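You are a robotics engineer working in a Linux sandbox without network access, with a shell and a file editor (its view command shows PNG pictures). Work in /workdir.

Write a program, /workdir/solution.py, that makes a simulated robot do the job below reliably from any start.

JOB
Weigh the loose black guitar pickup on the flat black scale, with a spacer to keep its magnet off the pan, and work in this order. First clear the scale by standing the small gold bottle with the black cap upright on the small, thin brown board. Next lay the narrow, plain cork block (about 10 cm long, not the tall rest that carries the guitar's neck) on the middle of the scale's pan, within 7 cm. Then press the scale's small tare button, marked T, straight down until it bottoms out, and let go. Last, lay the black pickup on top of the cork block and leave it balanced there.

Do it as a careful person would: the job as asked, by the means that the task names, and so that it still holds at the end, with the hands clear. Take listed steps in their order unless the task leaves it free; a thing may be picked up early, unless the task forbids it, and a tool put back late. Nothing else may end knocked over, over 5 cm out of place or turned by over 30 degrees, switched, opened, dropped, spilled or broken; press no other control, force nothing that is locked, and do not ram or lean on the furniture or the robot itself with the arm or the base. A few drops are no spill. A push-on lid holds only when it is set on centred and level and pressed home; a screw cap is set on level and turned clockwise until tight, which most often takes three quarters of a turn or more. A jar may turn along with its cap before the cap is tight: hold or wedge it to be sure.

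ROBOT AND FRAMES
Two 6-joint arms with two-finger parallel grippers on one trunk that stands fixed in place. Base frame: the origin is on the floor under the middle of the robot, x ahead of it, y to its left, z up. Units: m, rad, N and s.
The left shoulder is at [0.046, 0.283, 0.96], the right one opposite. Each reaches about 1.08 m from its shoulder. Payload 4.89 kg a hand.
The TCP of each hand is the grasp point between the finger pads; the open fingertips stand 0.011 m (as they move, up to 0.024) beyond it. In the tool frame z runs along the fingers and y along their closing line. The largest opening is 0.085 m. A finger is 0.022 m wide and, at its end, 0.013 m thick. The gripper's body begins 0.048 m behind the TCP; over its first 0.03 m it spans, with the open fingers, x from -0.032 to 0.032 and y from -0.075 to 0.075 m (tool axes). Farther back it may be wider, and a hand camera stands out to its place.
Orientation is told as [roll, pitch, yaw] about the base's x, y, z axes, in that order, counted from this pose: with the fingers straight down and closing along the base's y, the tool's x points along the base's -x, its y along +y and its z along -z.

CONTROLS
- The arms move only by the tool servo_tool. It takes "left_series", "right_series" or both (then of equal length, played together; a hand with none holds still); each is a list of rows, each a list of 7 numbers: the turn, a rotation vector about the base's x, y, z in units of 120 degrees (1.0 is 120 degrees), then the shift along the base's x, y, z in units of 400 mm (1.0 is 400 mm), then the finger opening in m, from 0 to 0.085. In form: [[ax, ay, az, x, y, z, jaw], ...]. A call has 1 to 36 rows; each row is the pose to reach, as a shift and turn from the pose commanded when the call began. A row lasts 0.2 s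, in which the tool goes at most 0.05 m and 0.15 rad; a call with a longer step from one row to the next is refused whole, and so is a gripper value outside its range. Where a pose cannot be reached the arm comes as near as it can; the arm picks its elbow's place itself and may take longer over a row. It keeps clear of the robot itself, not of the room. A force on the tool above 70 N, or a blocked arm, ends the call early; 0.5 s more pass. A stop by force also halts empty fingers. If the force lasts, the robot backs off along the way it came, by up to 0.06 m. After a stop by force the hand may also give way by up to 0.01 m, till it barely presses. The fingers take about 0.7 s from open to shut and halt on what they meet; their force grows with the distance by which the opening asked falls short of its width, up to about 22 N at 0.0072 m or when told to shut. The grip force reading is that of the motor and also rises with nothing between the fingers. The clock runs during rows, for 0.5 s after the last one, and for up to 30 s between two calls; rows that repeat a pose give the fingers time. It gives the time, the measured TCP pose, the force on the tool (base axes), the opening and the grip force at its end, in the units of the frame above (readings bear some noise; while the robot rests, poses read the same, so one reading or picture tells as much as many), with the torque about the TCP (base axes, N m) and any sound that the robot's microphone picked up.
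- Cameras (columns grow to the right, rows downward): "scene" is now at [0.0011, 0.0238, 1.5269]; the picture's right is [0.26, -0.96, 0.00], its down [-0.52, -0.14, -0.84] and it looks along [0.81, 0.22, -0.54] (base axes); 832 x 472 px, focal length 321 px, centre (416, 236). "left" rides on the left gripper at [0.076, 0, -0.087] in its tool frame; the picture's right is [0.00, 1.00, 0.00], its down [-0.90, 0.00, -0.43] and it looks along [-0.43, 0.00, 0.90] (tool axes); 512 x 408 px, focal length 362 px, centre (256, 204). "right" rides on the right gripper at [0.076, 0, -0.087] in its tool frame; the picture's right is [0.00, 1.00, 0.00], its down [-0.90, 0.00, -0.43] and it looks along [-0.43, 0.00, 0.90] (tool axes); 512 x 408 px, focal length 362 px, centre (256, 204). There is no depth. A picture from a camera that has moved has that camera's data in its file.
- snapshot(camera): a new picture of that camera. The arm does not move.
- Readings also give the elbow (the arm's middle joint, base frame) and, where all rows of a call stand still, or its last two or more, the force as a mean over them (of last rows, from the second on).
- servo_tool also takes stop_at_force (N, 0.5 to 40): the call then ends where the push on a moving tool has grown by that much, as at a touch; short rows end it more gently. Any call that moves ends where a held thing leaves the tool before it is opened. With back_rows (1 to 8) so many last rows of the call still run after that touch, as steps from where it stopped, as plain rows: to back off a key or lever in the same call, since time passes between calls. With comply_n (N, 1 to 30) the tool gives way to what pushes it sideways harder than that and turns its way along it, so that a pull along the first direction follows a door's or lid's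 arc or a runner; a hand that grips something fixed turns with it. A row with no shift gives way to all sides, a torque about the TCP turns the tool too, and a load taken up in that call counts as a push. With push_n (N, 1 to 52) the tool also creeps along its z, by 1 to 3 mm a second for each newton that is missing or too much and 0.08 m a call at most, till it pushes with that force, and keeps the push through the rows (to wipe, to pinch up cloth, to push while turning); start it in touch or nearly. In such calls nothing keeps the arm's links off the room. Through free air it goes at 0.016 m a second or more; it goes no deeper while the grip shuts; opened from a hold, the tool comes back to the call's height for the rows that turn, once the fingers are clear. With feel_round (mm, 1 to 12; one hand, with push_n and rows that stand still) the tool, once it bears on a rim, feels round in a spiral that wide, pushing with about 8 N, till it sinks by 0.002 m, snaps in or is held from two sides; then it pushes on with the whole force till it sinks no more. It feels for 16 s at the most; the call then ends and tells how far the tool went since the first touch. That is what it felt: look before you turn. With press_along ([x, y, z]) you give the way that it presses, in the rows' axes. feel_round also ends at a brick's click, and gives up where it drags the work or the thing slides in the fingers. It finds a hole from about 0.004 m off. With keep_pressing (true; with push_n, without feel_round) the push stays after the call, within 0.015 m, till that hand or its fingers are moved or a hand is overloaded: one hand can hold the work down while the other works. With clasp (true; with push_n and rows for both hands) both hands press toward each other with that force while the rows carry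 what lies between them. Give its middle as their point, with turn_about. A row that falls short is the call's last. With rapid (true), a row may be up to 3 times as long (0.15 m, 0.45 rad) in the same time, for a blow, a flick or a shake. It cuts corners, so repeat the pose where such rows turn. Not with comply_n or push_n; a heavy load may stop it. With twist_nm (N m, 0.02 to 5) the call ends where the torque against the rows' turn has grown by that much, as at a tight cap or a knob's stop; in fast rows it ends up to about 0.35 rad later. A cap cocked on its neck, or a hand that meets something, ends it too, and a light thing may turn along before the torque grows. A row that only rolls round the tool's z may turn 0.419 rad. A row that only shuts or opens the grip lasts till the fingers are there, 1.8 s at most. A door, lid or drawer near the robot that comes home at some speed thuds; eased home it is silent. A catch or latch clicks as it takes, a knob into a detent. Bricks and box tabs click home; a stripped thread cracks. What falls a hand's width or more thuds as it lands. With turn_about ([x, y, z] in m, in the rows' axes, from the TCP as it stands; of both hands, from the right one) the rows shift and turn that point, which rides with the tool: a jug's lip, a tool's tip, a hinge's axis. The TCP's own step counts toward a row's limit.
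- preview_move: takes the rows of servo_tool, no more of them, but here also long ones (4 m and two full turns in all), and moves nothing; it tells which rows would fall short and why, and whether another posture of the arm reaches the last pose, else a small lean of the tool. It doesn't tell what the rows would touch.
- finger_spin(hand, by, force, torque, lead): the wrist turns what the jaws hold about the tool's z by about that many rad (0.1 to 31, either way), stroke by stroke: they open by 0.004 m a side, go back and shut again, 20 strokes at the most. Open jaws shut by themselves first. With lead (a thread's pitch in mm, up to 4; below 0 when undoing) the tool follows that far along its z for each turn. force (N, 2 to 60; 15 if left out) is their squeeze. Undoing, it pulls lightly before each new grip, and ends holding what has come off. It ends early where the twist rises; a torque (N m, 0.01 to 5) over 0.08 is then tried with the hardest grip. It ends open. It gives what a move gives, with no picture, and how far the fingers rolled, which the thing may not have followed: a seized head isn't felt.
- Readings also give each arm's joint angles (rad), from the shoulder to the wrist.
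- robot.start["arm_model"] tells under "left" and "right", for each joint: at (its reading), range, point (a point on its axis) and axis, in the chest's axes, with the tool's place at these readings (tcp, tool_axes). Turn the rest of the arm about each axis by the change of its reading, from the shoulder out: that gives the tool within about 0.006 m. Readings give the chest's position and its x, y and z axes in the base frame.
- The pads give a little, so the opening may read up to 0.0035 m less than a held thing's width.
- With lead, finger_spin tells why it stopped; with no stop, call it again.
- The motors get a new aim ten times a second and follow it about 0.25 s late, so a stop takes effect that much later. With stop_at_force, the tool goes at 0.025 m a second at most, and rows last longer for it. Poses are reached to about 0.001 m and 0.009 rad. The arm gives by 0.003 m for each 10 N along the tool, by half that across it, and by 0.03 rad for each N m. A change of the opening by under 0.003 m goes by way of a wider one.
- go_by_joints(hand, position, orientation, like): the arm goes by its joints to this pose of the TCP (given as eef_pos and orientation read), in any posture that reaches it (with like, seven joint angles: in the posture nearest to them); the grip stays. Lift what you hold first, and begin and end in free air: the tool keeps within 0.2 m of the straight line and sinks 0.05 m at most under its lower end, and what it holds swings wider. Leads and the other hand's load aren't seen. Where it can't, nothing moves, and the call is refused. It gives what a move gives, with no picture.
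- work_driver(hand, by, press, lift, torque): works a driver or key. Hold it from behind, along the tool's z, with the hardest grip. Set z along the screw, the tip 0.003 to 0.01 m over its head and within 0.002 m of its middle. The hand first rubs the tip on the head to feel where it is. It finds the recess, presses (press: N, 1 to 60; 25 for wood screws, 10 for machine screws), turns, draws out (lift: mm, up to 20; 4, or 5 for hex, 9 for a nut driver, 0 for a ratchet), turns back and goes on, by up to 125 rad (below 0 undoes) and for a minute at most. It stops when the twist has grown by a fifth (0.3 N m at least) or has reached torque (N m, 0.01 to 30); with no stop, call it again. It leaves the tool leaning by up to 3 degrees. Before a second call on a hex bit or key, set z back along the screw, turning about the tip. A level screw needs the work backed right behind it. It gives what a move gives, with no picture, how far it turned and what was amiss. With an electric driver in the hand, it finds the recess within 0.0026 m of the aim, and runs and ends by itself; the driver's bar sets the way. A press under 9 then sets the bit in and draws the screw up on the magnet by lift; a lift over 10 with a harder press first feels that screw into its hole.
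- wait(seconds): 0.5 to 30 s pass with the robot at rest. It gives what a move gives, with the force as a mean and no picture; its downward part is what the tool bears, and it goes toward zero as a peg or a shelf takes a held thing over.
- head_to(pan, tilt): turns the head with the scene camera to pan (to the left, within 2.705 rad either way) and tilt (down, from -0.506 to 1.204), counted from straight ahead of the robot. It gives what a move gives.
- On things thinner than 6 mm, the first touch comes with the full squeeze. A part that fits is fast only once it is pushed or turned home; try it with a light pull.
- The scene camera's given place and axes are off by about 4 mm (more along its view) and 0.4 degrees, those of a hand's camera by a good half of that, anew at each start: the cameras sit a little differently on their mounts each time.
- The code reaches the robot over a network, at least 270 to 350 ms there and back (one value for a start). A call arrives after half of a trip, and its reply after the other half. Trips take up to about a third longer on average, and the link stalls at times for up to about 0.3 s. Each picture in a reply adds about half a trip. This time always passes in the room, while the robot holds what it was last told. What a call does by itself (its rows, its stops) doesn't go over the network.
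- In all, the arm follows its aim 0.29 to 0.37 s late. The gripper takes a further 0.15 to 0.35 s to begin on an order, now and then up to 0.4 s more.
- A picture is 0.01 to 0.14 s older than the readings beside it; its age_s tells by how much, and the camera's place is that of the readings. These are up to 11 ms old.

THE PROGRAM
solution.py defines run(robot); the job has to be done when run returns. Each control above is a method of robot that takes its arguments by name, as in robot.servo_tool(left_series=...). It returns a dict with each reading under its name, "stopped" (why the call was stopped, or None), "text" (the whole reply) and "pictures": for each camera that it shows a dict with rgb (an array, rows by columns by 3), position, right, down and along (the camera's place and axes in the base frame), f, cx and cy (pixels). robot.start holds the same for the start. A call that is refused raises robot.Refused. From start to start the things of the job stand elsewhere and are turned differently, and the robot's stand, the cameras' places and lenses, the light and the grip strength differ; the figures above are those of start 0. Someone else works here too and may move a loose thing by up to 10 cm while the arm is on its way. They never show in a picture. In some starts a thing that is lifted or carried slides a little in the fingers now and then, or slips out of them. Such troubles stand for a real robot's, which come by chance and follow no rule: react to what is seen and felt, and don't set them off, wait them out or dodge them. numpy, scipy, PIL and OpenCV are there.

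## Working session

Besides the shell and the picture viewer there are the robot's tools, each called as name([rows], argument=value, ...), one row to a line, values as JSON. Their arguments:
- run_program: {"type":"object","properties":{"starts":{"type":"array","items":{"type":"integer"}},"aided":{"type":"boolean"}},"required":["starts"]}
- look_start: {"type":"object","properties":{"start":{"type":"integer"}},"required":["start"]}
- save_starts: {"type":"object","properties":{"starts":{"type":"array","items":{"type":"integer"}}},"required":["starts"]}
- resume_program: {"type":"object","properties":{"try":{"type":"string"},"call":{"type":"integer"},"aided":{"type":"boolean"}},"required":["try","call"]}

Start 0 reads:
t: 0.0
left_eef_pos: [0.5066, 0.24, 1.1898]
left_orientation: [0.0, 0.0, 0.0]
left_force: [0.1, -0.4, 0.2]
left_wrist_torque: [0.0, 0.01, 0.03]
left_width: 0.0849
left_grip_force: 0.0
left_joint angles: [0.101, -0.063, 0.0, 1.511, 1.449, 1.571, 0.101]
left_elbow: [0.0319, 0.4168, 1.3846]
right_eef_pos: [0.4545, -0.1348, 1.2212]
right_orientation: [0.0, 0.0, 0.0]
right_force: [0.3, 0.1, -0.4]
right_wrist_torque: [0.03, 0.0, 0.0]
right_width: 0.0852
right_grip_force: 0.1
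right_joint angles: [0.347, -0.038, 0.0, 1.407, 1.37, 1.571, 0.347]
right_elbow: [0.0437, -0.4189, 1.3829]
chest position: [0.0001, -0.0, 0.9599]
chest axes: [[1.0, -0.0002, 0.0], [0.0002, 1.0, 0.0], [0.0, 0.0, 1.0]]
head pan, tilt: [0.265, 0.569]
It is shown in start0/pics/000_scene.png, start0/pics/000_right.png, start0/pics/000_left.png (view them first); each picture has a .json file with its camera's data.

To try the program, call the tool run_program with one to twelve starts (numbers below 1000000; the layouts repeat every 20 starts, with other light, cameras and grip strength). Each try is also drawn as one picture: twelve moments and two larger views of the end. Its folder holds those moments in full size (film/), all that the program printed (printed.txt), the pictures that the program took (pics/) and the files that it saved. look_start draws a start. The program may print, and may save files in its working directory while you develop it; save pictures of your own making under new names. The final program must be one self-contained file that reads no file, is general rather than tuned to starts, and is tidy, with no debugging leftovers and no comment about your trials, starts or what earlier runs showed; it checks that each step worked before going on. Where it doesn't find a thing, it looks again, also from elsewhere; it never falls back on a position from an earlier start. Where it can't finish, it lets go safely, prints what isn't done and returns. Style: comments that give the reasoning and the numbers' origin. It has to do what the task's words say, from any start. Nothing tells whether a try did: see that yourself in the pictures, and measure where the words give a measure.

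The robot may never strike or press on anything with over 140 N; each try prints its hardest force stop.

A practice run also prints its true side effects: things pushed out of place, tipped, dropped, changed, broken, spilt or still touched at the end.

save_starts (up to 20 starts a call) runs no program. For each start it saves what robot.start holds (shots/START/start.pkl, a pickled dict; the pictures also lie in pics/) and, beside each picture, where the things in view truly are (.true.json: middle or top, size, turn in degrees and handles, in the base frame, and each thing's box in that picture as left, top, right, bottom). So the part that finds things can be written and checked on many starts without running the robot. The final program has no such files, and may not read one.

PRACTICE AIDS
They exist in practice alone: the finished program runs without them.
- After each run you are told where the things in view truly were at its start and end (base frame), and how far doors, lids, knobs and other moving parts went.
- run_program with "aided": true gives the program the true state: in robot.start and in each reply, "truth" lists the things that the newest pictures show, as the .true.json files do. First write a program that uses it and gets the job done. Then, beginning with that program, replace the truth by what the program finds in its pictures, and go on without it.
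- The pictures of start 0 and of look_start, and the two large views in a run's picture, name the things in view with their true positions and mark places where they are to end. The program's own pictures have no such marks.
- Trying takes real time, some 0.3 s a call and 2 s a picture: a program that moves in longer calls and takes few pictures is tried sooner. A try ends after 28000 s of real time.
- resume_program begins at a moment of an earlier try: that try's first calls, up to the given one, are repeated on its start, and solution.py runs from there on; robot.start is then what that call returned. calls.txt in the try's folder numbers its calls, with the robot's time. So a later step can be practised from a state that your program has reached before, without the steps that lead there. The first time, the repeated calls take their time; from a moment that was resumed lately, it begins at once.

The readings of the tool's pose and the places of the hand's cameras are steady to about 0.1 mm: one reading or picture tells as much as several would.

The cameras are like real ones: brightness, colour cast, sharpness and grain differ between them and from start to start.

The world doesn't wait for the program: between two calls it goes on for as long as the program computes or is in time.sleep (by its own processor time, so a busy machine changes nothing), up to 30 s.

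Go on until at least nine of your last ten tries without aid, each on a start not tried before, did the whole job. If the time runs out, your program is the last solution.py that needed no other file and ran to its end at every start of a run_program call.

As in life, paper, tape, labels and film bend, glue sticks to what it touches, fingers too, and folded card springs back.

```bash
cd /workdir; ls -laR . | head -50; cat start0/pics/*.json; nproc; python3 -c "import cv2, scipy, numpy; print(cv2.__version__, scipy.__version__, numpy.__version__)"; python3 --version
```

```text
.:
total 16
drwxr-xr-x  4 agent agent 4096 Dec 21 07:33 .
drwxr-xr-x 22 root  root  4096 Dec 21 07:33 ..
drwxr-xr-x  2 agent agent 4096 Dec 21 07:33 pics
drwxr-xr-x  3 agent agent 4096 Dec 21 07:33 start0

./pics:
total 8
drwxr-xr-x 2 agent agent 4096 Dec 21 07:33 .
drwxr-xr-x 4 agent agent 4096 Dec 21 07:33 ..

./start0:
total 12
drwxr-xr-x 3 agent agent 4096 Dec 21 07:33 .
drwxr-xr-x 4 agent agent 4096 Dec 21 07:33 ..
drwxr-xr-x 2 agent agent 4096 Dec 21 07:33 pics

./start0/pics:
total 988
drwxr-xr-x 2 agent agent   4096 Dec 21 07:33 .
drwxr-xr-x 3 agent agent   4096 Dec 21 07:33 ..
-rw-r--r-- 1 agent agent    192 Jan  1  1970 000_left.json
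-rw-r--r-- 1 agent agent 233631 Jan  1  1970 000_left.png
-rw-r--r-- 1 agent agent    193 Jan  1  1970 000_right.json
-rw-r--r-- 1 agent agent 241652 Jan  1  1970 000_right.png
-rw-r--r-- 1 agent agent    197 Jan  1  1970 000_scene.json
-rw-r--r-- 1 agent agent 511305 Jan  1  1970 000_scene.png
{"position": [0.4306, 0.24, 1.2765], "right": [-0.001, 1.0, 0.0002], "down": [0.9032, 0.0009, 0.4292], "along": [0.4292, 0.0006, -0.9032], "f": 361.8, "cx": 256.0, "cy": 204.0, "age_s": 0.013}{"position": [0.379, -0.1345, 1.3083], "right": [-0.0007, 1.0, 0.0001], "down": [0.903, 0.0006, 0.4298], "along": [0.4298, 0.0004, -0.903], "f": 361.8, "cx": 256.0, "cy": 204.0, "age_s": 0.024}{"position": [0.0011, 0.0238, 1.5269], "right": [0.2628, -0.9649, 0.0], "down": [-0.5196, -0.1415, -0.8426], "along": [0.813, 0.2214, -0.5386], "f": 321.2, "cx": 416.0, "cy": 236.0, "age_s": 0.045}2
4.12.0 1.16.1 2.3.5
Python 3.13.15
```

View /workdir/start0/pics/000_scene.png

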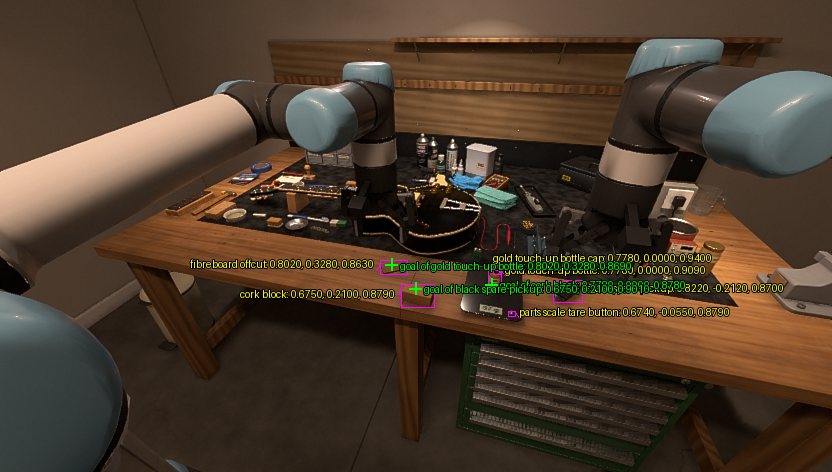

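View /workdir/start0/pics/000_right.png

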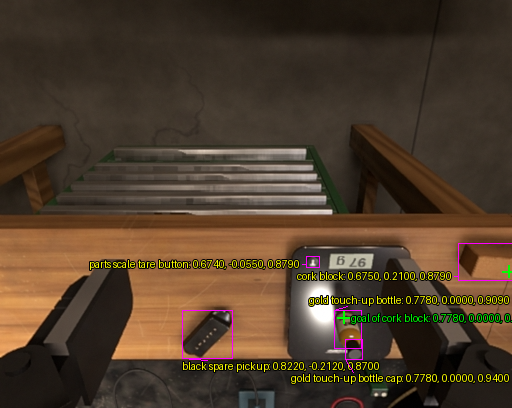

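View /workdir/start0/pics/000_left.png

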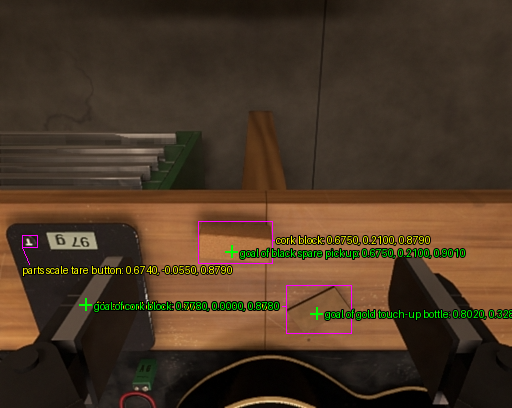

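save_starts(starts=[0,1,2,3,4,5,6,7,8,9,10,11,12,13,14,15,16,17,18,19])

```text
shots/0: start.pkl, pics/000_scene.true.json, pics/000_right.true.json, pics/000_left.true.json
shots/1: start.pkl, pics/000_scene.true.json, pics/000_right.true.json, pics/000_left.true.json
shots/2: start.pkl, pics/000_scene.true.json, pics/000_right.true.json, pics/000_left.true.json
shots/3: start.pkl, pics/000_scene.true.json, pics/000_right.true.json, pics/000_left.true.json
shots/4: start.pkl, pics/000_scene.true.json, pics/000_right.true.json, pics/000_left.true.json
shots/5: start.pkl, pics/000_scene.true.json, pics/000_right.true.json, pics/000_left.true.json
shots/6: start.pkl, pics/000_scene.true.json, pics/000_right.true.json, pics/000_left.true.json
shots/7: start.pkl, pics/000_scene.true.json, pics/000_right.true.json, pics/000_left.true.json
shots/8: start.pkl, pics/000_scene.true.json, pics/000_right.true.json, pics/000_left.true.json
shots/9: start.pkl, pics/000_scene.true.json, pics/000_right.true.json, pics/000_left.true.json
shots/10: start.pkl, pics/000_scene.true.json, pics/000_right.true.json, pics/000_left.true.json
shots/11: start.pkl, pics/000_scene.true.json, pics/000_right.true.json, pics/000_left.true.json
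shots/12: start.pkl, pics/000_scene.true.json, pics/000_right.true.json, pics/000_left.true.json
shots/13: start.pkl, pics/000_scene.true.json, pics/000_right.true.json, pics/000_left.true.json
shots/14: start.pkl, pics/000_scene.true.json, pics/000_right.true.json, pics/000_left.true.json
shots/15: start.pkl, pics/000_scene.true.json, pics/000_right.true.json, pics/000_left.true.json
shots/16: start.pkl, pics/000_scene.true.json, pics/000_right.true.json, pics/000_left.true.json
shots/17: start.pkl, pics/000_scene.true.json, pics/000_right.true.json, pics/000_left.true.json
shots/18: start.pkl, pics/000_scene.true.json, pics/000_right.true.json, pics/000_left.true.json
shots/19: start.pkl, pics/000_scene.true.json, pics/000_right.true.json, pics/000_left.true.json
```

```bash
cd /workdir; ls shots/0 shots/0/pics; cat shots/0/pics/000_scene.true.json; echo; python3 -c "
import pickle
d=pickle.load(open('shots/0/start.pkl','rb'))
for k,v in d.items():
    if k=='pictures':
        for c,p in v.items(): print(c,{a:(b if a!='rgb' else b.shape) for a,b in p.items()})
    else: print(repr(k),v)
"
```

```text
shots/0:
pics
start.pkl

shots/0/pics:
000_left.json
000_left.png
000_left.true.json
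000_right.json
000_right.png
000_right.true.json
000_scene.json
000_scene.png
000_scene.true.json
{"time_s": 0.0, "things": [{"name": "gold touch-up bottle", "centre": [0.778, 0.0, 0.909], "size": [0.032, 0.032, 0.062], "yaw": -90.0, "tilt": 0, "foot_top_z": [0.878, 0.94], "box": [488, 270, 501, 289]}, {"name": "fibreboard offcut", "centre": [0.802, 0.328, 0.863], "size": [0.091, 0.071, 0.006], "yaw": -73.0, "tilt": 0, "foot_top_z": [0.86, 0.866], "box": [380, 260, 407, 274]}, {"name": "cork block", "centre": [0.675, 0.21, 0.879], "size": [0.09, 0.036, 0.038], "yaw": 85.0, "tilt": 0, "foot_top_z": [0.86, 0.898], "box": [401, 284, 434, 307]}, {"name": "parts scale pan", "top": [0.778, 0.0, 0.878], "size": [0.146, 0.14], "yaw": -90.0}, {"name": "parts scale tare button", "centre": [0.674, -0.055, 0.879], "handles": [[0.674, -0.055, 0.881]], "moves": "slides", "axis": [0.0, 0.0, -1.0], "now": -0.0, "shut_open": [0.0, 0.002], "box": [508, 311, 515, 316]}, {"name": "black spare pickup", "centre": [0.822, -0.212, 0.87], "size": [0.115, 0.05, 0.02], "yaw": 142.0, "tilt": 0, "foot_top_z": [0.86, 0.88], "box": [553, 280, 582, 302]}, {"name": "gold touch-up bottle cap", "centre": [0.778, 0.0, 0.94], "size": [0.019, 0.019, 0.019], "yaw": -90.0, "tilt": 0, "foot_top_z": [0.931, 0.95], "box": [493, 265, 500, 274]}]}
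'stopped' None
'text' t: 0.0
left_eef_pos: [0.5066, 0.24, 1.1898]
left_orientation: [0.0, 0.0, 0.0]
left_force: [0.1, -0.4, 0.2]
left_wrist_torque: [0.0, 0.01, 0.03]
left_width: 0.0849
left_grip_force: 0.0
left_joint angles: [0.101, -0.063, 0.0, 1.511, 1.449, 1.571, 0.101]
left_elbow: [0.0319, 0.4168, 1.3846]
right_eef_pos: [0.4545, -0.1348, 1.2212]
right_orientation: [0.0, 0.0, 0.0]
right_force: [0.3, 0.1, -0.4]
right_wrist_torque: [0.03, 0.0, 0.0]
right_width: 0.0852
right_grip_force: 0.1
right_joint angles: [0.347, -0.038, 0.0, 1.407, 1.37, 1.571, 0.347]
right_elbow: [0.0437, -0.4189, 1.3829]
chest position: [0.0001, -0.0, 0.9599]
chest axes: [[1.0, -0.0002, 0.0], [0.0002, 1.0, 0.0], [0.0, 0.0, 1.0]]
head pan, tilt: [0.265, 0.569]
't' 0.0
'left_eef_pos' [0.5066, 0.24, 1.1898]
'left_orientation' [0.0, 0.0, 0.0]
'left_force' [0.1, -0.4, 0.2]
'left_wrist_torque' [0.0, 0.01, 0.03]
'left_width' 0.0849
'left_grip_force' 0.0
'left_joint angles' [0.101, -0.063, 0.0, 1.511, 1.449, 1.571, 0.101]
'left_elbow' [0.0319, 0.4168, 1.3846]
'right_eef_pos' [0.4545, -0.1348, 1.2212]
'right_orientation' [0.0, 0.0, 0.0]
'right_force' [0.3, 0.1, -0.4]
'right_wrist_torque' [0.03, 0.0, 0.0]
'right_width' 0.0852
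'right_grip_force' 0.1
'right_joint angles' [0.347, -0.038, 0.0, 1.407, 1.37, 1.571, 0.347]
'right_elbow' [0.0437, -0.4189, 1.3829]
'chest position' [0.0001, -0.0, 0.9599]
'chest axes' [[1.0, -0.0002, 0.0], [0.0002, 1.0, 0.0], [0.0, 0.0, 1.0]]
'head pan, tilt' [0.265, 0.569]
scene {'position': array([1.1000e-03, 2.3800e-02, 1.5269e+00]), 'right': array([ 0.2628, -0.9649,  0.    ]), 'down': array([-0.5196, -0.1415, -0.8426]), 'along': array([ 0.813 ,  0.2214, -0.5386]), 'f': 321.2, 'cx': 416.0, 'cy': 236.0, 'age_s': 0.045, 'rgb': (472, 832, 3)}
right {'position': array([ 0.379 , -0.1345,  1.3083]), 'right': array([-7.e-04,  1.e+00,  1.e-04]), 'down': array([9.030e-01, 6.000e-04, 4.298e-01]), 'along': array([ 4.298e-01,  4.000e-04, -9.030e-01]), 'f': 361.8, 'cx': 256.0, 'cy': 204.0, 'age_s': 0.024, 'rgb': (408, 512, 3)}
left {'position': array([0.4306, 0.24  , 1.2765]), 'right': array([-1.e-03,  1.e+00,  2.e-04]), 'down': array([9.032e-01, 9.000e-04, 4.292e-01]), 'along': array([ 4.292e-01,  6.000e-04, -9.032e-01]), 'f': 361.8, 'cx': 256.0, 'cy': 204.0, 'age_s': 0.013, 'rgb': (408, 512, 3)}
'arm_model' {'left': {'at': [0.1014, -0.06231, 0.0, 1.51128, 1.4488, 1.5708, 0.10123], 'range': [[-2.96706, 2.96706], [-1.65806, 1.95477], [0.0, 0.0], [0.03491, 2.86234], [-1.15192, 4.76475], [-2.96706, 2.96706], [-3.05433, 3.05433]], 'point': [[0.06, 0.42, 0.0], [0.046, 0.2827, 0.0], [0.046, 0.2827, 0.0], [0.0329, 0.4157, 0.4242], [0.42, 0.3763, 0.4719], [0.4072, 0.25, 0.4719], [0.5066, 0.2399, 0.3719]], 'axis': [[0.0, 0.0, -1.0], [0.1012, 0.9949, 0.0], [0.0, 0.0, 0.0], [0.1012, 0.9949, 0.0], [-0.1012, -0.9949, 0.0], [0.9949, -0.1012, -0.0001], [0.0001, 0.0001, 1.0]], 'slides': [False, False, False, False, False, False, False], 'tcp': [0.5066, 0.2398, 0.2298], 'tool_axes': [[-1.0, 0.0002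, 0.0001], [0.0002, 1.0, -0.0001], [-0.0001, -0.0001, -1.0]]}, 'right': {'at': [0.34715, -0.0377, 0.0, 1.40691, 1.36939, 1.5708, 0.34732], 'range': [[-2.96706, 2.96706], [-1.65806, 1.95477], [0.0, 0.0], [0.03491, 2.86234], [-1.15192, 4.76475], [-2.96706, 2.96706], [-3.05433, 3.05433]], 'point': [[0.06, -0.42, 0.0], [0.0131, -0.2902, 0.0], [0.0131, -0.2902, 0.0], [0.0426, -0.4189, 0.4247], [0.4038, -0.2882, 0.5031], [0.3606, -0.1688, 0.5031], [0.4546, -0.1348, 0.4031]], 'axis': [[0.0, 0.0, 1.0], [-0.3402, 0.9404, 0.0], [0.0, 0.0, 0.0], [-0.3402, 0.9404, 0.0], [0.3402, -0.9404, 0.0], [-0.9404, -0.3402, 0.0], [0.0, 0.0, -1.0]], 'slides': [False, False, False, False, False, False, False], 'tcp': [0.4546, -0.1348, 0.2611], 'tool_axes': [[-1.0, 0.0002, 0.0], [0.0002, 1.0, 0.0], [0.0, 0.0, -1.0]]}}
```

```bash
cd /workdir; python3 -c "
import json,pickle
for s in range(20):
    T={}
    for c in ['scene','left','right']:
        for t in json.load(open(f'shots/{s}/pics/000_{c}.true.json'))['things']: T.setdefault(t['name'],t)
    d=pickle.load(open(f'shots/{s}/start.pkl','rb'))
    print('---',s,d['left_eef_pos'],d['right_eef_pos'],d['left_orientation'],d['head pan, tilt'],d['chest position'],d['chest axes'][0],d['pictures']['scene']['f'],d['pictures']['left']['f'])
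    for n,t in T.items():
        print('   ',n.ljust(26),t.get('centre',t.get('top')),t.get('size'),t.get('yaw'),t.get('foot_top_z'))
"
```

```text
--- 0 [0.5066, 0.24, 1.1898] [0.4545, -0.1348, 1.2212] [0.0, 0.0, 0.0] [0.265, 0.569] [0.0001, -0.0, 0.9599] [1.0, -0.0002, 0.0] 321.2 361.8
    gold touch-up bottle       [0.778, 0.0, 0.909] [0.032, 0.032, 0.062] -90.0 [0.878, 0.94]
    fibreboard offcut          [0.802, 0.328, 0.863] [0.091, 0.071, 0.006] -73.0 [0.86, 0.866]
    cork block                 [0.675, 0.21, 0.879] [0.09, 0.036, 0.038] 85.0 [0.86, 0.898]
    parts scale pan            [0.778, 0.0, 0.878] [0.146, 0.14] -90.0 None
    parts scale tare button    [0.674, -0.055, 0.879] None None None
    black spare pickup         [0.822, -0.212, 0.87] [0.115, 0.05, 0.02] 142.0 [0.86, 0.88]
    gold touch-up bottle cap   [0.778, 0.0, 0.94] [0.019, 0.019, 0.019] -90.0 [0.931, 0.95]
--- 1 [0.5259, 0.3166, 1.1591] [0.4672, -0.0801, 1.1789] [0.0, 0.0, 0.0] [0.143, 0.501] [0.0002, -0.0, 0.9602] [1.0, -0.0002, 0.0] 323.8 361.8
    gold touch-up bottle       [0.778, 0.0, 0.909] [0.032, 0.032, 0.062] -90.0 [0.878, 0.94]
    fibreboard offcut          [0.727, 0.471, 0.863] [0.091, 0.071, 0.006] -111.0 [0.86, 0.866]
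    cork block                 [0.754, 0.245, 0.879] [0.09, 0.036, 0.038] 84.0 [0.86, 0.898]
    parts scale pan            [0.778, 0.0, 0.878] [0.146, 0.14] -90.0 None
    parts scale tare button    [0.674, -0.055, 0.879] None None None
    black spare pickup         [0.767, -0.159, 0.87] [0.115, 0.05, 0.02] -149.0 [0.86, 0.88]
    gold touch-up bottle cap   [0.778, 0.0, 0.94] [0.019, 0.019, 0.019] -90.0 [0.931, 0.95]
    parts scale                [0.76, 0.0, 0.869] [0.17, 0.22, 0.018] -90.0 [0.86, 0.878]
--- 2 [0.5177, 0.2149, 1.1603] [0.5236, -0.2003, 1.1862] [0.0, 0.0, 0.0] [0.286, 0.768] [0.0003, 0.0001, 0.96] [1.0, -0.0002, 0.0] 378.6 361.8
    gold touch-up bottle       [0.778, -0.1, 0.909] [0.032, 0.032, 0.062] -90.0 [0.878, 0.94]
    fibreboard offcut          [0.728, 0.48, 0.863] [0.091, 0.071, 0.006] 31.0 [0.86, 0.866]
    cork block                 [0.789, 0.073, 0.879] [0.09, 0.036, 0.038] -86.0 [0.86, 0.898]
    parts scale pan            [0.778, -0.1, 0.878] [0.146, 0.14] -90.0 None
    parts scale tare button    [0.674, -0.155, 0.879] None None None
    black spare pickup         [0.735, -0.292, 0.87] [0.115, 0.05, 0.02] -151.0 [0.86, 0.88]
    gold touch-up bottle cap   [0.778, -0.1, 0.94] [0.019, 0.019, 0.019] -90.0 [0.931, 0.95]
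    parts scale                [0.76, -0.1, 0.869] [0.17, 0.22, 0.018] -90.0 [0.86, 0.878]
--- 3 [0.4983, 0.2565, 1.2251] [0.4512, -0.146, 1.1923] [0.0, 0.0, 0.0] [-0.161, 0.764] [-0.0001, 0.0, 0.9599] [1.0, 0.0, 0.0] 315.6 361.8
    gold touch-up bottle       [0.778, -0.05, 0.909] [0.032, 0.032, 0.062] -90.0 [0.878, 0.94]
    fibreboard offcut          [0.678, 0.397, 0.863] [0.091, 0.071, 0.006] -139.0 [0.86, 0.866]
    cork block                 [0.665, 0.107, 0.879] [0.09, 0.036, 0.038] -168.0 [0.86, 0.898]
    parts scale pan            [0.778, -0.05, 0.878] [0.146, 0.14] -90.0 None
    parts scale tare button    [0.674, -0.105, 0.879] None None None
    black spare pickup         [0.707, -0.308, 0.87] [0.115, 0.05, 0.02] 84.0 [0.86, 0.88]
    gold touch-up bottle cap   [0.778, -0.05, 0.94] [0.019, 0.019, 0.019] -90.0 [0.931, 0.95]
--- 4 [0.4833, 0.2837, 1.1569] [0.539, -0.1539, 1.141] [0.0, 0.0, 0.0] [0.119, 0.531] [0.0, 0.0, 0.9601] [1.0, 0.0, 0.0] 345.2 361.8
    gold touch-up bottle       [0.778, -0.05, 0.909] [0.032, 0.032, 0.062] -90.0 [0.878, 0.94]
    fibreboard offcut          [0.72, 0.499, 0.863] [0.091, 0.071, 0.006] 180.0 [0.86, 0.866]
    cork block                 [0.742, 0.327, 0.879] [0.09, 0.036, 0.038] -120.0 [0.86, 0.898]
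    parts scale pan            [0.778, -0.05, 0.878] [0.146, 0.14] -90.0 None
    parts scale tare button    [0.674, -0.105, 0.879] None None None
    black spare pickup         [0.703, -0.372, 0.87] [0.115, 0.05, 0.02] -156.0 [0.86, 0.88]
    gold touch-up bottle cap   [0.778, -0.05, 0.94] [0.019, 0.019, 0.019] -90.0 [0.931, 0.95]
    parts scale                [0.76, -0.05, 0.869] [0.17, 0.22, 0.018] -90.0 [0.86, 0.878]
--- 5 [0.63, 0.2926, 1.1237] [0.532, -0.1769, 1.1901] [0.0, 0.0, 0.0] [0.195, 0.817] [-0.0, 0.0001, 0.9599] [1.0, -0.0002, 0.0] 362.7 361.8
    gold touch-up bottle       [0.728, -0.05, 0.909] [0.032, 0.032, 0.062] -90.0 [0.878, 0.94]
    fibreboard offcut          [0.637, 0.359, 0.863] [0.091, 0.071, 0.006] -14.0 [0.86, 0.866]
    cork block                 [0.743, 0.085, 0.879] [0.09, 0.036, 0.038] 161.0 [0.86, 0.898]
    parts scale pan            [0.728, -0.05, 0.878] [0.146, 0.14] -90.0 None
    parts scale tare button    [0.624, -0.105, 0.879] None None None
    black spare pickup         [0.767, -0.239, 0.87] [0.115, 0.05, 0.02] -28.0 [0.86, 0.88]
    gold touch-up bottle cap   [0.728, -0.05, 0.94] [0.019, 0.019, 0.019] -90.0 [0.931, 0.95]
    parts scale                [0.71, -0.05, 0.869] [0.17, 0.22, 0.018] -90.0 [0.86, 0.878]
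    green battery              [0.86, 0.015, 0.887] [0.026, 0.017, 0.048] -90.0 [0.863, 0.911]
--- 6 [0.513, 0.226, 1.1372] [0.525, -0.1961, 1.1582] [0.0, 0.0, 0.0] [-0.134, 0.51] [0.0002, -0.0001, 0.9601] [1.0, -0.0002, 0.0] 294.7 361.8
    gold touch-up bottle       [0.778, -0.1, 0.909] [0.032, 0.032, 0.062] -90.0 [0.878, 0.94]
    fibreboard offcut          [0.816, 0.501, 0.863] [0.091, 0.071, 0.006] 175.0 [0.86, 0.866]
    cork block                 [0.839, 0.051, 0.879] [0.09, 0.036, 0.038] -118.0 [0.86, 0.898]
    parts scale pan            [0.778, -0.1, 0.878] [0.146, 0.14] -90.0 None
    parts scale tare button    [0.674, -0.155, 0.879] None None None
    black spare pickup         [0.71, -0.42, 0.87] [0.115, 0.05, 0.02] -37.0 [0.86, 0.88]
    gold touch-up bottle cap   [0.778, -0.1, 0.94] [0.019, 0.019, 0.019] -90.0 [0.931, 0.95]
    parts scale                [0.76, -0.1, 0.869] [0.17, 0.22, 0.018] -90.0 [0.86, 0.878]
--- 7 [0.5227, 0.2022, 1.1437] [0.5071, -0.2391, 1.21] [0.0, 0.0, 0.0] [0.08, 0.841] [-0.0, -0.0001, 0.9602] [1.0, -0.0002, 0.0] 288.1 361.8
    gold touch-up bottle       [0.778, -0.05, 0.909] [0.032, 0.032, 0.062] -90.0 [0.878, 0.94]
    fibreboard offcut          [0.813, 0.265, 0.863] [0.091, 0.071, 0.006] -120.0 [0.86, 0.866]
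    cork block                 [0.67, 0.11, 0.879] [0.09, 0.036, 0.038] 121.0 [0.86, 0.898]
    parts scale pan            [0.778, -0.05, 0.878] [0.146, 0.14] -90.0 None
    parts scale tare button    [0.674, -0.105, 0.879] None None None
    black spare pickup         [0.771, -0.437, 0.87] [0.115, 0.05, 0.02] -177.0 [0.86, 0.88]
    gold touch-up bottle cap   [0.778, -0.05, 0.94] [0.019, 0.019, 0.019] -90.0 [0.931, 0.95]
    parts scale                [0.76, -0.05, 0.869] [0.17, 0.22, 0.018] -90.0 [0.86, 0.878]
--- 8 [0.4774, 0.2936, 1.1233] [0.4555, -0.1324, 1.1876] [0.0, 0.0, 0.0] [0.113, 0.574] [-0.0002, -0.0, 0.9601] [1.0, 0.0, 0.0] 327.0 361.8
    gold touch-up bottle       [0.778, 0.0, 0.909] [0.032, 0.032, 0.062] -90.0 [0.878, 0.94]
    fibreboard offcut          [0.805, 0.311, 0.863] [0.091, 0.071, 0.006] -3.0 [0.86, 0.866]
    cork block                 [0.776, 0.186, 0.879] [0.09, 0.036, 0.038] -1.0 [0.86, 0.898]
    parts scale pan            [0.778, 0.0, 0.878] [0.146, 0.14] -90.0 None
    parts scale tare button    [0.674, -0.055, 0.879] None None None
    black spare pickup         [0.808, -0.336, 0.87] [0.115, 0.05, 0.02] 57.0 [0.86, 0.88]
    gold touch-up bottle cap   [0.778, 0.0, 0.94] [0.019, 0.019, 0.019] -90.0 [0.931, 0.95]
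--- 9 [0.5392, 0.1536, 1.1175] [0.5917, -0.323, 1.175] [0.0, 0.0, 0.0] [-0.384, 0.593] [-0.0001, -0.0002, 0.96] [1.0, -0.0002, 0.0] 283.6 361.8
    gold touch-up bottle       [0.778, -0.1, 0.909] [0.032, 0.032, 0.062] -90.0 [0.878, 0.94]
    fibreboard offcut          [0.718, 0.185, 0.863] [0.091, 0.071, 0.006] -169.0 [0.86, 0.866]
    cork block                 [0.709, 0.072, 0.879] [0.09, 0.036, 0.038] -37.0 [0.86, 0.898]
    parts scale pan            [0.778, -0.1, 0.878] [0.146, 0.14] -90.0 None
    parts scale tare button    [0.674, -0.155, 0.879] None None None
    black spare pickup         [0.691, -0.433, 0.87] [0.115, 0.05, 0.02] -80.0 [0.86, 0.88]
    gold touch-up bottle cap   [0.778, -0.1, 0.94] [0.019, 0.019, 0.019] -90.0 [0.931, 0.95]
    parts scale                [0.76, -0.1, 0.869] [0.17, 0.22, 0.018] -90.0 [0.86, 0.878]
--- 10 [0.5237, 0.1992, 1.1755] [0.5183, -0.2134, 1.1561] [0.0, 0.0, 0.0] [0.154, 0.794] [-0.0001, -0.0001, 0.9598] [1.0, -0.0002, 0.0] 381.1 361.8
    gold touch-up bottle       [0.828, -0.05, 0.909] [0.032, 0.032, 0.062] -90.0 [0.878, 0.94]
    fibreboard offcut          [0.73, 0.465, 0.863] [0.091, 0.071, 0.006] -129.0 [0.86, 0.866]
    cork block                 [0.761, 0.114, 0.879] [0.09, 0.036, 0.038] 179.0 [0.86, 0.898]
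    parts scale pan            [0.828, -0.05, 0.878] [0.146, 0.14] -90.0 None
    parts scale tare button    [0.724, -0.105, 0.879] None None None
    black spare pickup         [0.782, -0.467, 0.87] [0.115, 0.05, 0.02] -11.0 [0.86, 0.88]
    gold touch-up bottle cap   [0.828, -0.05, 0.94] [0.019, 0.019, 0.019] -90.0 [0.931, 0.95]
    parts scale                [0.81, -0.05, 0.869] [0.17, 0.22, 0.018] -90.0 [0.86, 0.878]
--- 11 [0.5024, 0.2485, 1.2248] [0.5005, -0.2525, 1.1474] [0.0, 0.0, 0.0] [-0.213, 0.85] [0.0001, -0.0001, 0.9601] [1.0, -0.0002, 0.0] 318.9 361.8
    gold touch-up bottle       [0.728, -0.05, 0.909] [0.032, 0.032, 0.062] -90.0 [0.878, 0.94]
    fibreboard offcut          [0.679, 0.424, 0.863] [0.091, 0.071, 0.006] -47.0 [0.86, 0.866]
    cork block                 [0.694, 0.196, 0.879] [0.09, 0.036, 0.038] -57.0 [0.86, 0.898]
    parts scale pan            [0.728, -0.05, 0.878] [0.146, 0.14] -90.0 None
    parts scale tare button    [0.624, -0.105, 0.879] None None None
    black spare pickup         [0.623, -0.484, 0.87] [0.115, 0.05, 0.02] -57.0 [0.86, 0.88]
    gold touch-up bottle cap   [0.728, -0.05, 0.94] [0.019, 0.019, 0.019] -90.0 [0.931, 0.95]
    parts scale                [0.71, -0.05, 0.869] [0.17, 0.22, 0.018] -90.0 [0.86, 0.878]
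--- 12 [0.5066, 0.3887, 1.1454] [0.4527, -0.142, 1.2087] [0.0, 0.0, 0.0] [0.278, 0.712] [-0.0, 0.0002, 0.96] [1.0, 0.0, 0.0] 320.4 361.8
    gold touch-up bottle       [0.778, 0.0, 0.909] [0.032, 0.032, 0.062] -90.0 [0.878, 0.94]
    fibreboard offcut          [0.821, 0.492, 0.863] [0.091, 0.071, 0.006] -6.0 [0.86, 0.866]
    cork block                 [0.829, 0.345, 0.879] [0.09, 0.036, 0.038] 83.0 [0.86, 0.898]
    parts scale pan            [0.778, 0.0, 0.878] [0.146, 0.14] -90.0 None
    parts scale tare button    [0.674, -0.055, 0.879] None None None
    black spare pickup         [0.758, -0.146, 0.87] [0.115, 0.05, 0.02] 6.0 [0.86, 0.88]
    gold touch-up bottle cap   [0.778, 0.0, 0.94] [0.019, 0.019, 0.019] -90.0 [0.931, 0.95]
--- 13 [0.5086, 0.2358, 1.1712] [0.4552, -0.1341, 1.2057] [0.0, 0.0, 0.0] [-0.005, 0.806] [0.0, -0.0001, 0.9599] [1.0, 0.0, 0.0] 361.5 361.8
    gold touch-up bottle       [0.778, 0.0, 0.909] [0.032, 0.032, 0.062] -90.0 [0.878, 0.94]
    fibreboard offcut          [0.731, 0.391, 0.863] [0.091, 0.071, 0.006] 64.0 [0.86, 0.866]
    cork block                 [0.845, 0.158, 0.879] [0.09, 0.036, 0.038] -82.0 [0.86, 0.898]
    parts scale pan            [0.778, 0.0, 0.878] [0.146, 0.14] -90.0 None
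    parts scale tare button    [0.674, -0.055, 0.879] None None None
    black spare pickup         [0.676, -0.466, 0.87] [0.115, 0.05, 0.02] 19.0 [0.86, 0.88]
    gold touch-up bottle cap   [0.778, 0.0, 0.94] [0.019, 0.019, 0.019] -90.0 [0.931, 0.95]
--- 14 [0.5453, 0.2584, 1.176] [0.5209, -0.207, 1.2039] [0.0, 0.0, 0.0] [-0.195, 0.476] [-0.0001, -0.0001, 0.96] [1.0, -0.0002, 0.0] 356.8 361.8
    gold touch-up bottle       [0.828, -0.05, 0.909] [0.032, 0.032, 0.062] -90.0 [0.878, 0.94]
    fibreboard offcut          [0.807, 0.359, 0.863] [0.091, 0.071, 0.006] -137.0 [0.86, 0.866]
    cork block                 [0.845, 0.137, 0.879] [0.09, 0.036, 0.038] -13.0 [0.86, 0.898]
    parts scale pan            [0.828, -0.05, 0.878] [0.146, 0.14] -90.0 None
    parts scale tare button    [0.724, -0.105, 0.879] None None None
    black spare pickup         [0.837, -0.477, 0.87] [0.115, 0.05, 0.02] 0.0 [0.86, 0.88]
    gold touch-up bottle cap   [0.828, -0.05, 0.94] [0.019, 0.019, 0.019] -90.0 [0.931, 0.95]
--- 15 [0.5144, 0.2232, 1.2155] [0.5195, -0.2103, 1.1968] [0.0, 0.0, 0.0] [-0.265, 0.672] [0.0001, -0.0, 0.9601] [1.0, -0.0002, 0.0] 353.1 361.8
    gold touch-up bottle       [0.728, -0.05, 0.909] [0.032, 0.032, 0.062] -90.0 [0.878, 0.94]
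    fibreboard offcut          [0.735, 0.259, 0.863] [0.091, 0.071, 0.006] -140.0 [0.86, 0.866]
    cork block                 [0.657, 0.126, 0.879] [0.09, 0.036, 0.038] -88.0 [0.86, 0.898]
    parts scale pan            [0.728, -0.05, 0.878] [0.146, 0.14] -90.0 None
    parts scale tare button    [0.624, -0.105, 0.879] None None None
    black spare pickup         [0.756, -0.458, 0.87] [0.115, 0.05, 0.02] 45.0 [0.86, 0.88]
    gold touch-up bottle cap   [0.728, -0.05, 0.94] [0.019, 0.019, 0.019] -90.0 [0.931, 0.95]
    parts scale                [0.71, -0.05, 0.869] [0.17, 0.22, 0.018] -90.0 [0.86, 0.878]
--- 16 [0.527, 0.1909, 1.2031] [0.5246, -0.1974, 1.1876] [0.0, 0.0, 0.0] [-0.255, 0.81] [0.0, 0.0001, 0.96] [1.0, -0.0002, 0.0] 329.5 361.8
    gold touch-up bottle       [0.728, -0.05, 0.909] [0.032, 0.032, 0.062] -90.0 [0.878, 0.94]
    fibreboard offcut          [0.745, 0.277, 0.863] [0.091, 0.071, 0.006] 113.0 [0.86, 0.866]
    cork block                 [0.689, 0.127, 0.879] [0.09, 0.036, 0.038] -68.0 [0.86, 0.898]
    parts scale pan            [0.728, -0.05, 0.878] [0.146, 0.14] -90.0 None
    parts scale tare button    [0.624, -0.105, 0.879] None None None
    black spare pickup         [0.744, -0.41, 0.87] [0.115, 0.05, 0.02] 85.0 [0.86, 0.88]
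    gold touch-up bottle cap   [0.728, -0.05, 0.94] [0.019, 0.019, 0.019] -90.0 [0.931, 0.95]
    parts scale                [0.71, -0.05, 0.869] [0.17, 0.22, 0.018] -90.0 [0.86, 0.878]
--- 17 [0.5066, 0.2397, 1.1183] [0.4564, -0.1277, 1.2134] [0.0, 0.0, 0.0] [0.003, 0.695] [0.0001, 0.0, 0.9601] [1.0, -0.0002, 0.0] 287.2 361.8
    gold touch-up bottle       [0.728, 0.0, 0.909] [0.032, 0.032, 0.062] -90.0 [0.878, 0.94]
    fibreboard offcut          [0.755, 0.548, 0.863] [0.091, 0.071, 0.006] -52.0 [0.86, 0.866]
    cork block                 [0.631, 0.261, 0.879] [0.09, 0.036, 0.038] 141.0 [0.86, 0.898]
    parts scale pan            [0.728, 0.0, 0.878] [0.146, 0.14] -90.0 None
    parts scale tare button    [0.624, -0.055, 0.879] None None None
    black spare pickup         [0.705, -0.444, 0.87] [0.115, 0.05, 0.02] -112.0 [0.86, 0.88]
    gold touch-up bottle cap   [0.728, 0.0, 0.94] [0.019, 0.019, 0.019] -90.0 [0.931, 0.95]
    parts scale                [0.71, 0.0, 0.869] [0.17, 0.22, 0.018] -90.0 [0.86, 0.878]
--- 18 [0.6187, 0.3438, 1.1569] [0.537, -0.161, 1.159] [0.0, 0.0, 0.0] [-0.147, 0.864] [0.0001, -0.0, 0.96] [1.0, 0.0, 0.0] 380.5 361.8
    gold touch-up bottle       [0.728, -0.05, 0.909] [0.032, 0.032, 0.062] -90.0 [0.878, 0.94]
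    fibreboard offcut          [0.668, 0.292, 0.863] [0.091, 0.071, 0.006] 14.0 [0.86, 0.866]
    cork block                 [0.729, 0.4, 0.879] [0.09, 0.036, 0.038] -155.0 [0.86, 0.898]
    parts scale pan            [0.728, -0.05, 0.878] [0.146, 0.14] -90.0 None
    parts scale tare button    [0.624, -0.105, 0.879] None None None
    black spare pickup         [0.612, -0.478, 0.87] [0.115, 0.05, 0.02] -107.0 [0.86, 0.88]
    gold touch-up bottle cap   [0.728, -0.05, 0.94] [0.019, 0.019, 0.019] -90.0 [0.931, 0.95]
    parts scale                [0.71, -0.05, 0.869] [0.17, 0.22, 0.018] -90.0 [0.86, 0.878]
--- 19 [0.5116, 0.2289, 1.1546] [0.5331, -0.1734, 1.1723] [0.0, 0.0, 0.0] [-0.061, 0.752] [0.0, 0.0, 0.9598] [1.0, 0.0, 0.0] 374.8 361.8
    gold touch-up bottle       [0.778, -0.05, 0.909] [0.032, 0.032, 0.062] -90.0 [0.878, 0.94]
    fibreboard offcut          [0.739, 0.472, 0.863] [0.091, 0.071, 0.006] 101.0 [0.86, 0.866]
    cork block                 [0.683, 0.218, 0.879] [0.09, 0.036, 0.038] 136.0 [0.86, 0.898]
    parts scale pan            [0.778, -0.05, 0.878] [0.146, 0.14] -90.0 None
    parts scale tare button    [0.674, -0.105, 0.879] None None None
    black spare pickup         [0.703, -0.488, 0.87] [0.115, 0.05, 0.02] 7.0 [0.86, 0.88]
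    gold touch-up bottle cap   [0.778, -0.05, 0.94] [0.019, 0.019, 0.019] -90.0 [0.931, 0.95]
    parts scale                [0.76, -0.05, 0.869] [0.17, 0.22, 0.018] -90.0 [0.86, 0.878]
```

```bash
cd /workdir; mkdir -p dev; python3 -c "
import cv2,numpy as np
for k in range(0,20,4):
    ims=[cv2.imread(f'shots/{s}/pics/000_scene.png') for s in range(k,k+4)]
    cv2.imwrite(f'dev/sc{k}.png',np.vstack([np.hstack(ims[:2]),np.hstack(ims[2:])]))
"
```

```text
(no output)
```

View /workdir/dev/sc0.png

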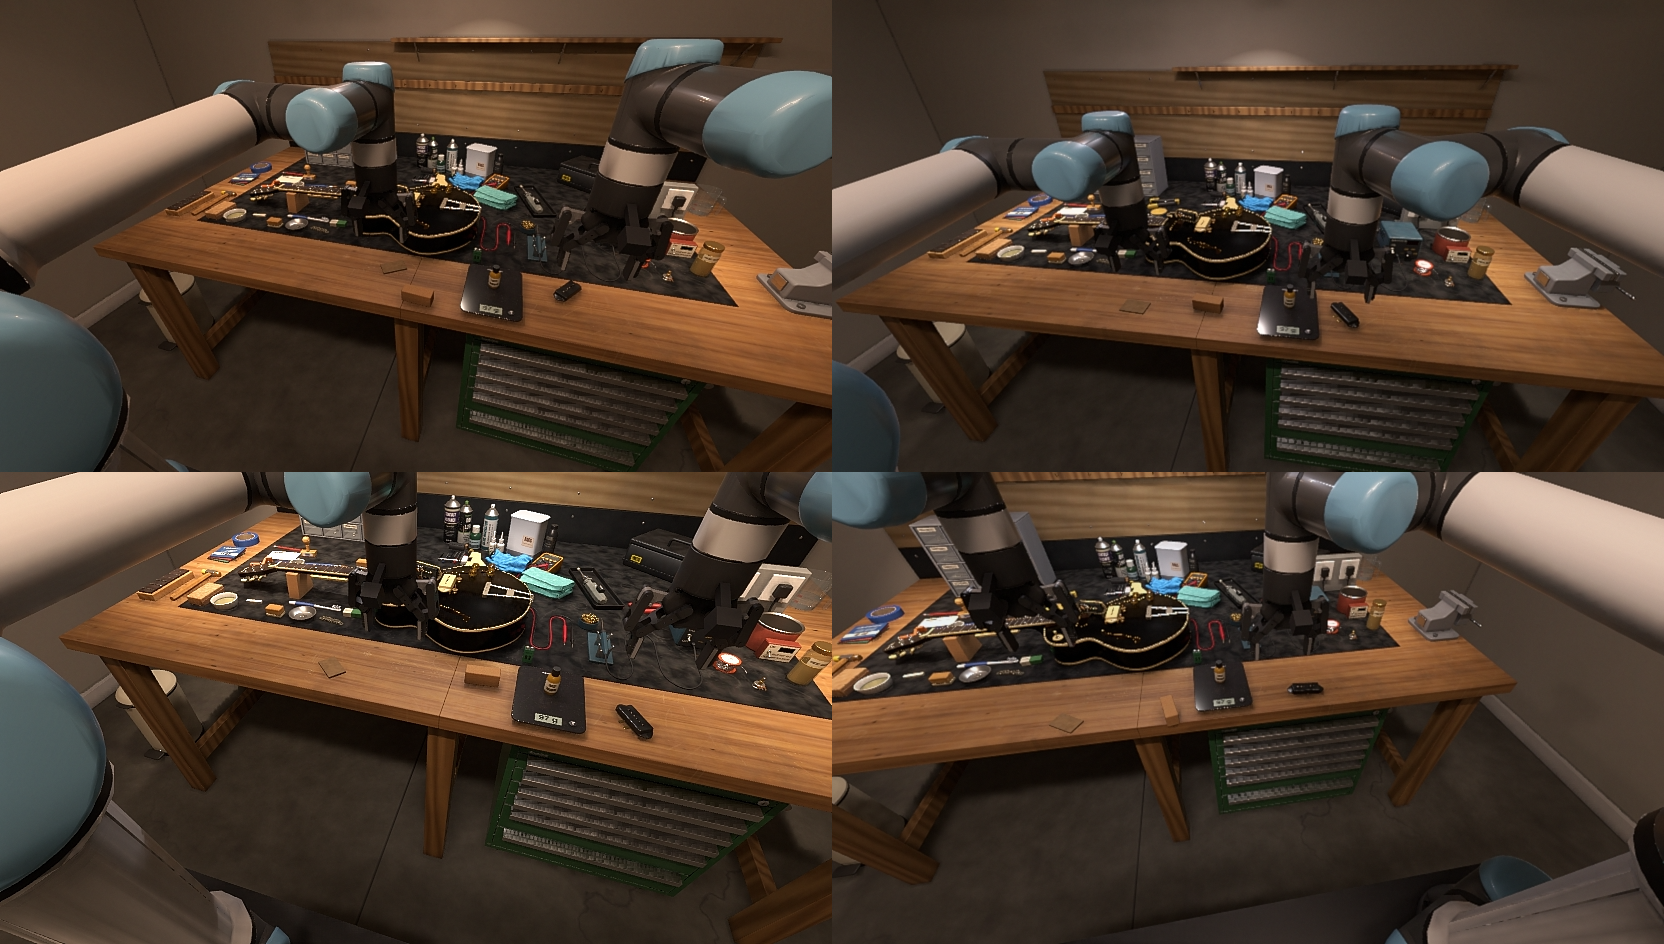

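View /workdir/dev/sc4.png

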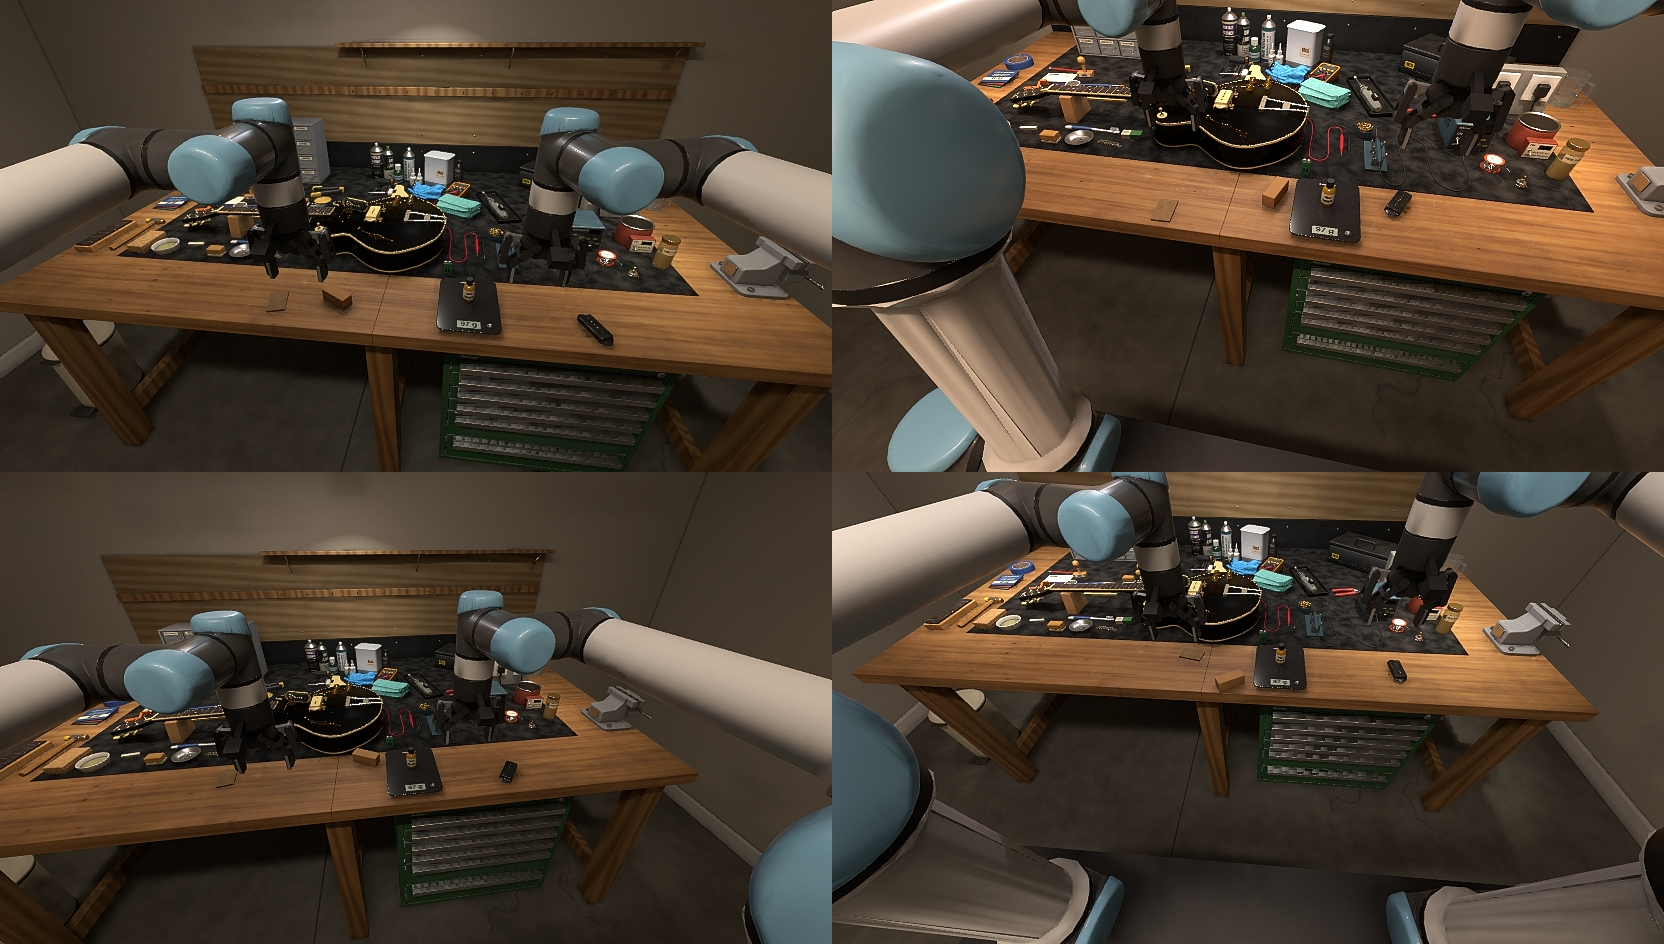

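View /workdir/dev/sc12.png

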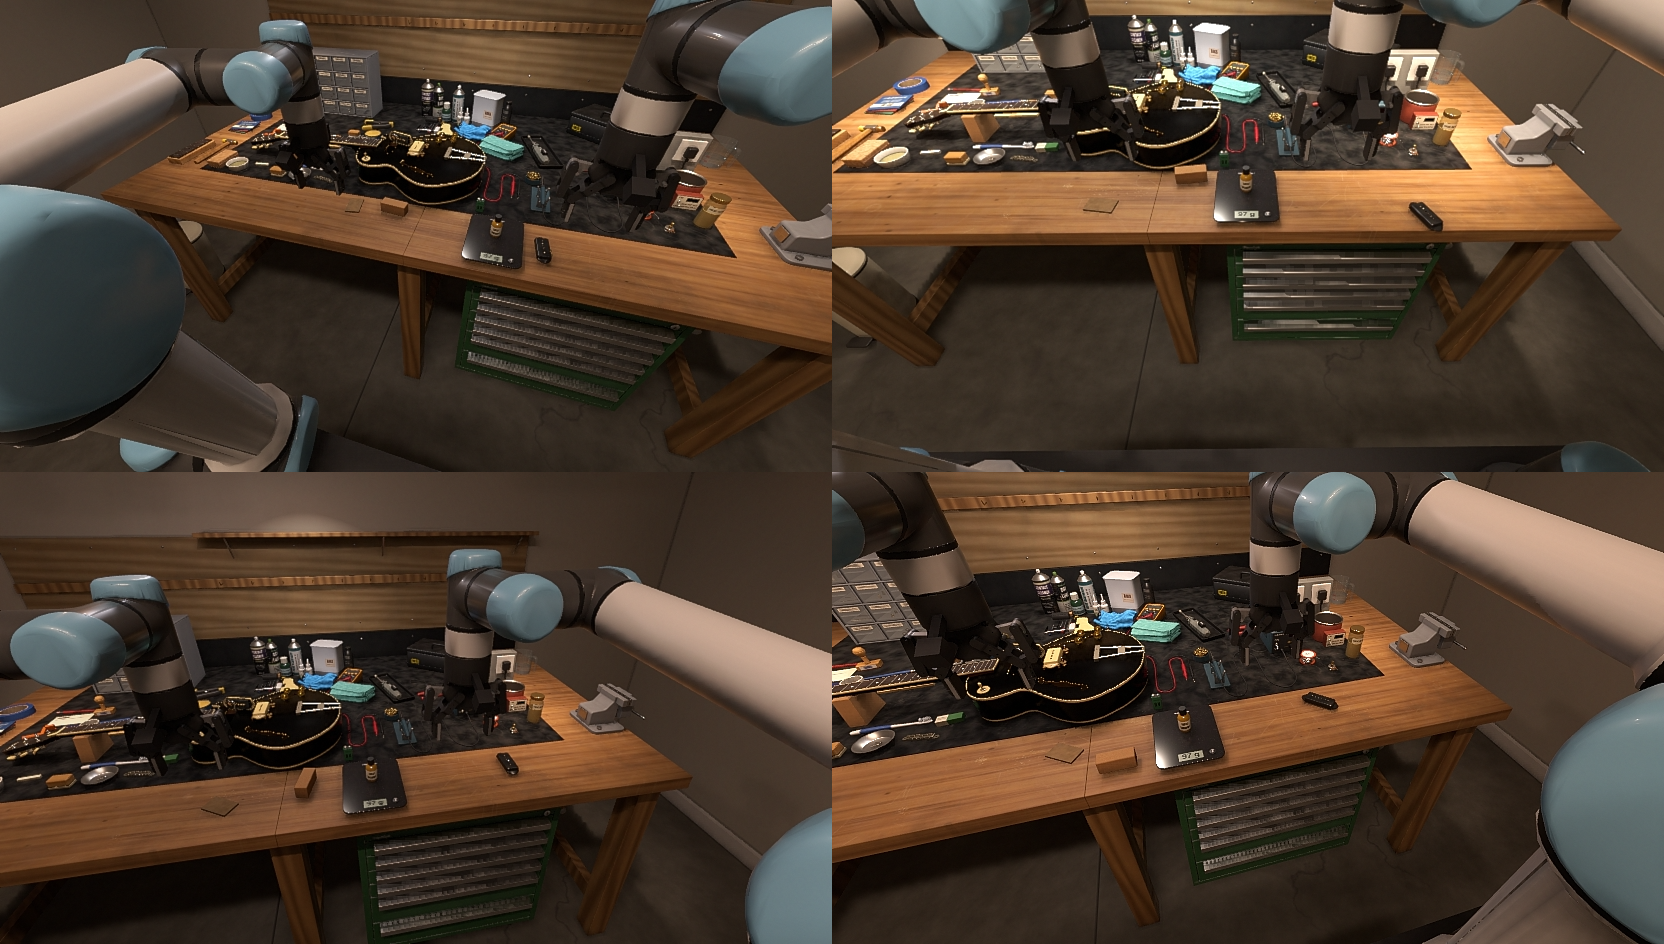

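```bash
cd /workdir; python3 -c "
import cv2,numpy as np
for c in ['left','right']:
  for k in (0,12):
    ims=[cv2.imread(f'shots/{s%20}/pics/000_{c}.png')[::-1,::-1] for s in range(k,k+12)]
    cv2.imwrite(f'dev/{c}{k}.png',np.vstack([np.hstack(ims[i:i+4]) for i in (0,4,8)]))
"
```

```text
(no output)
```

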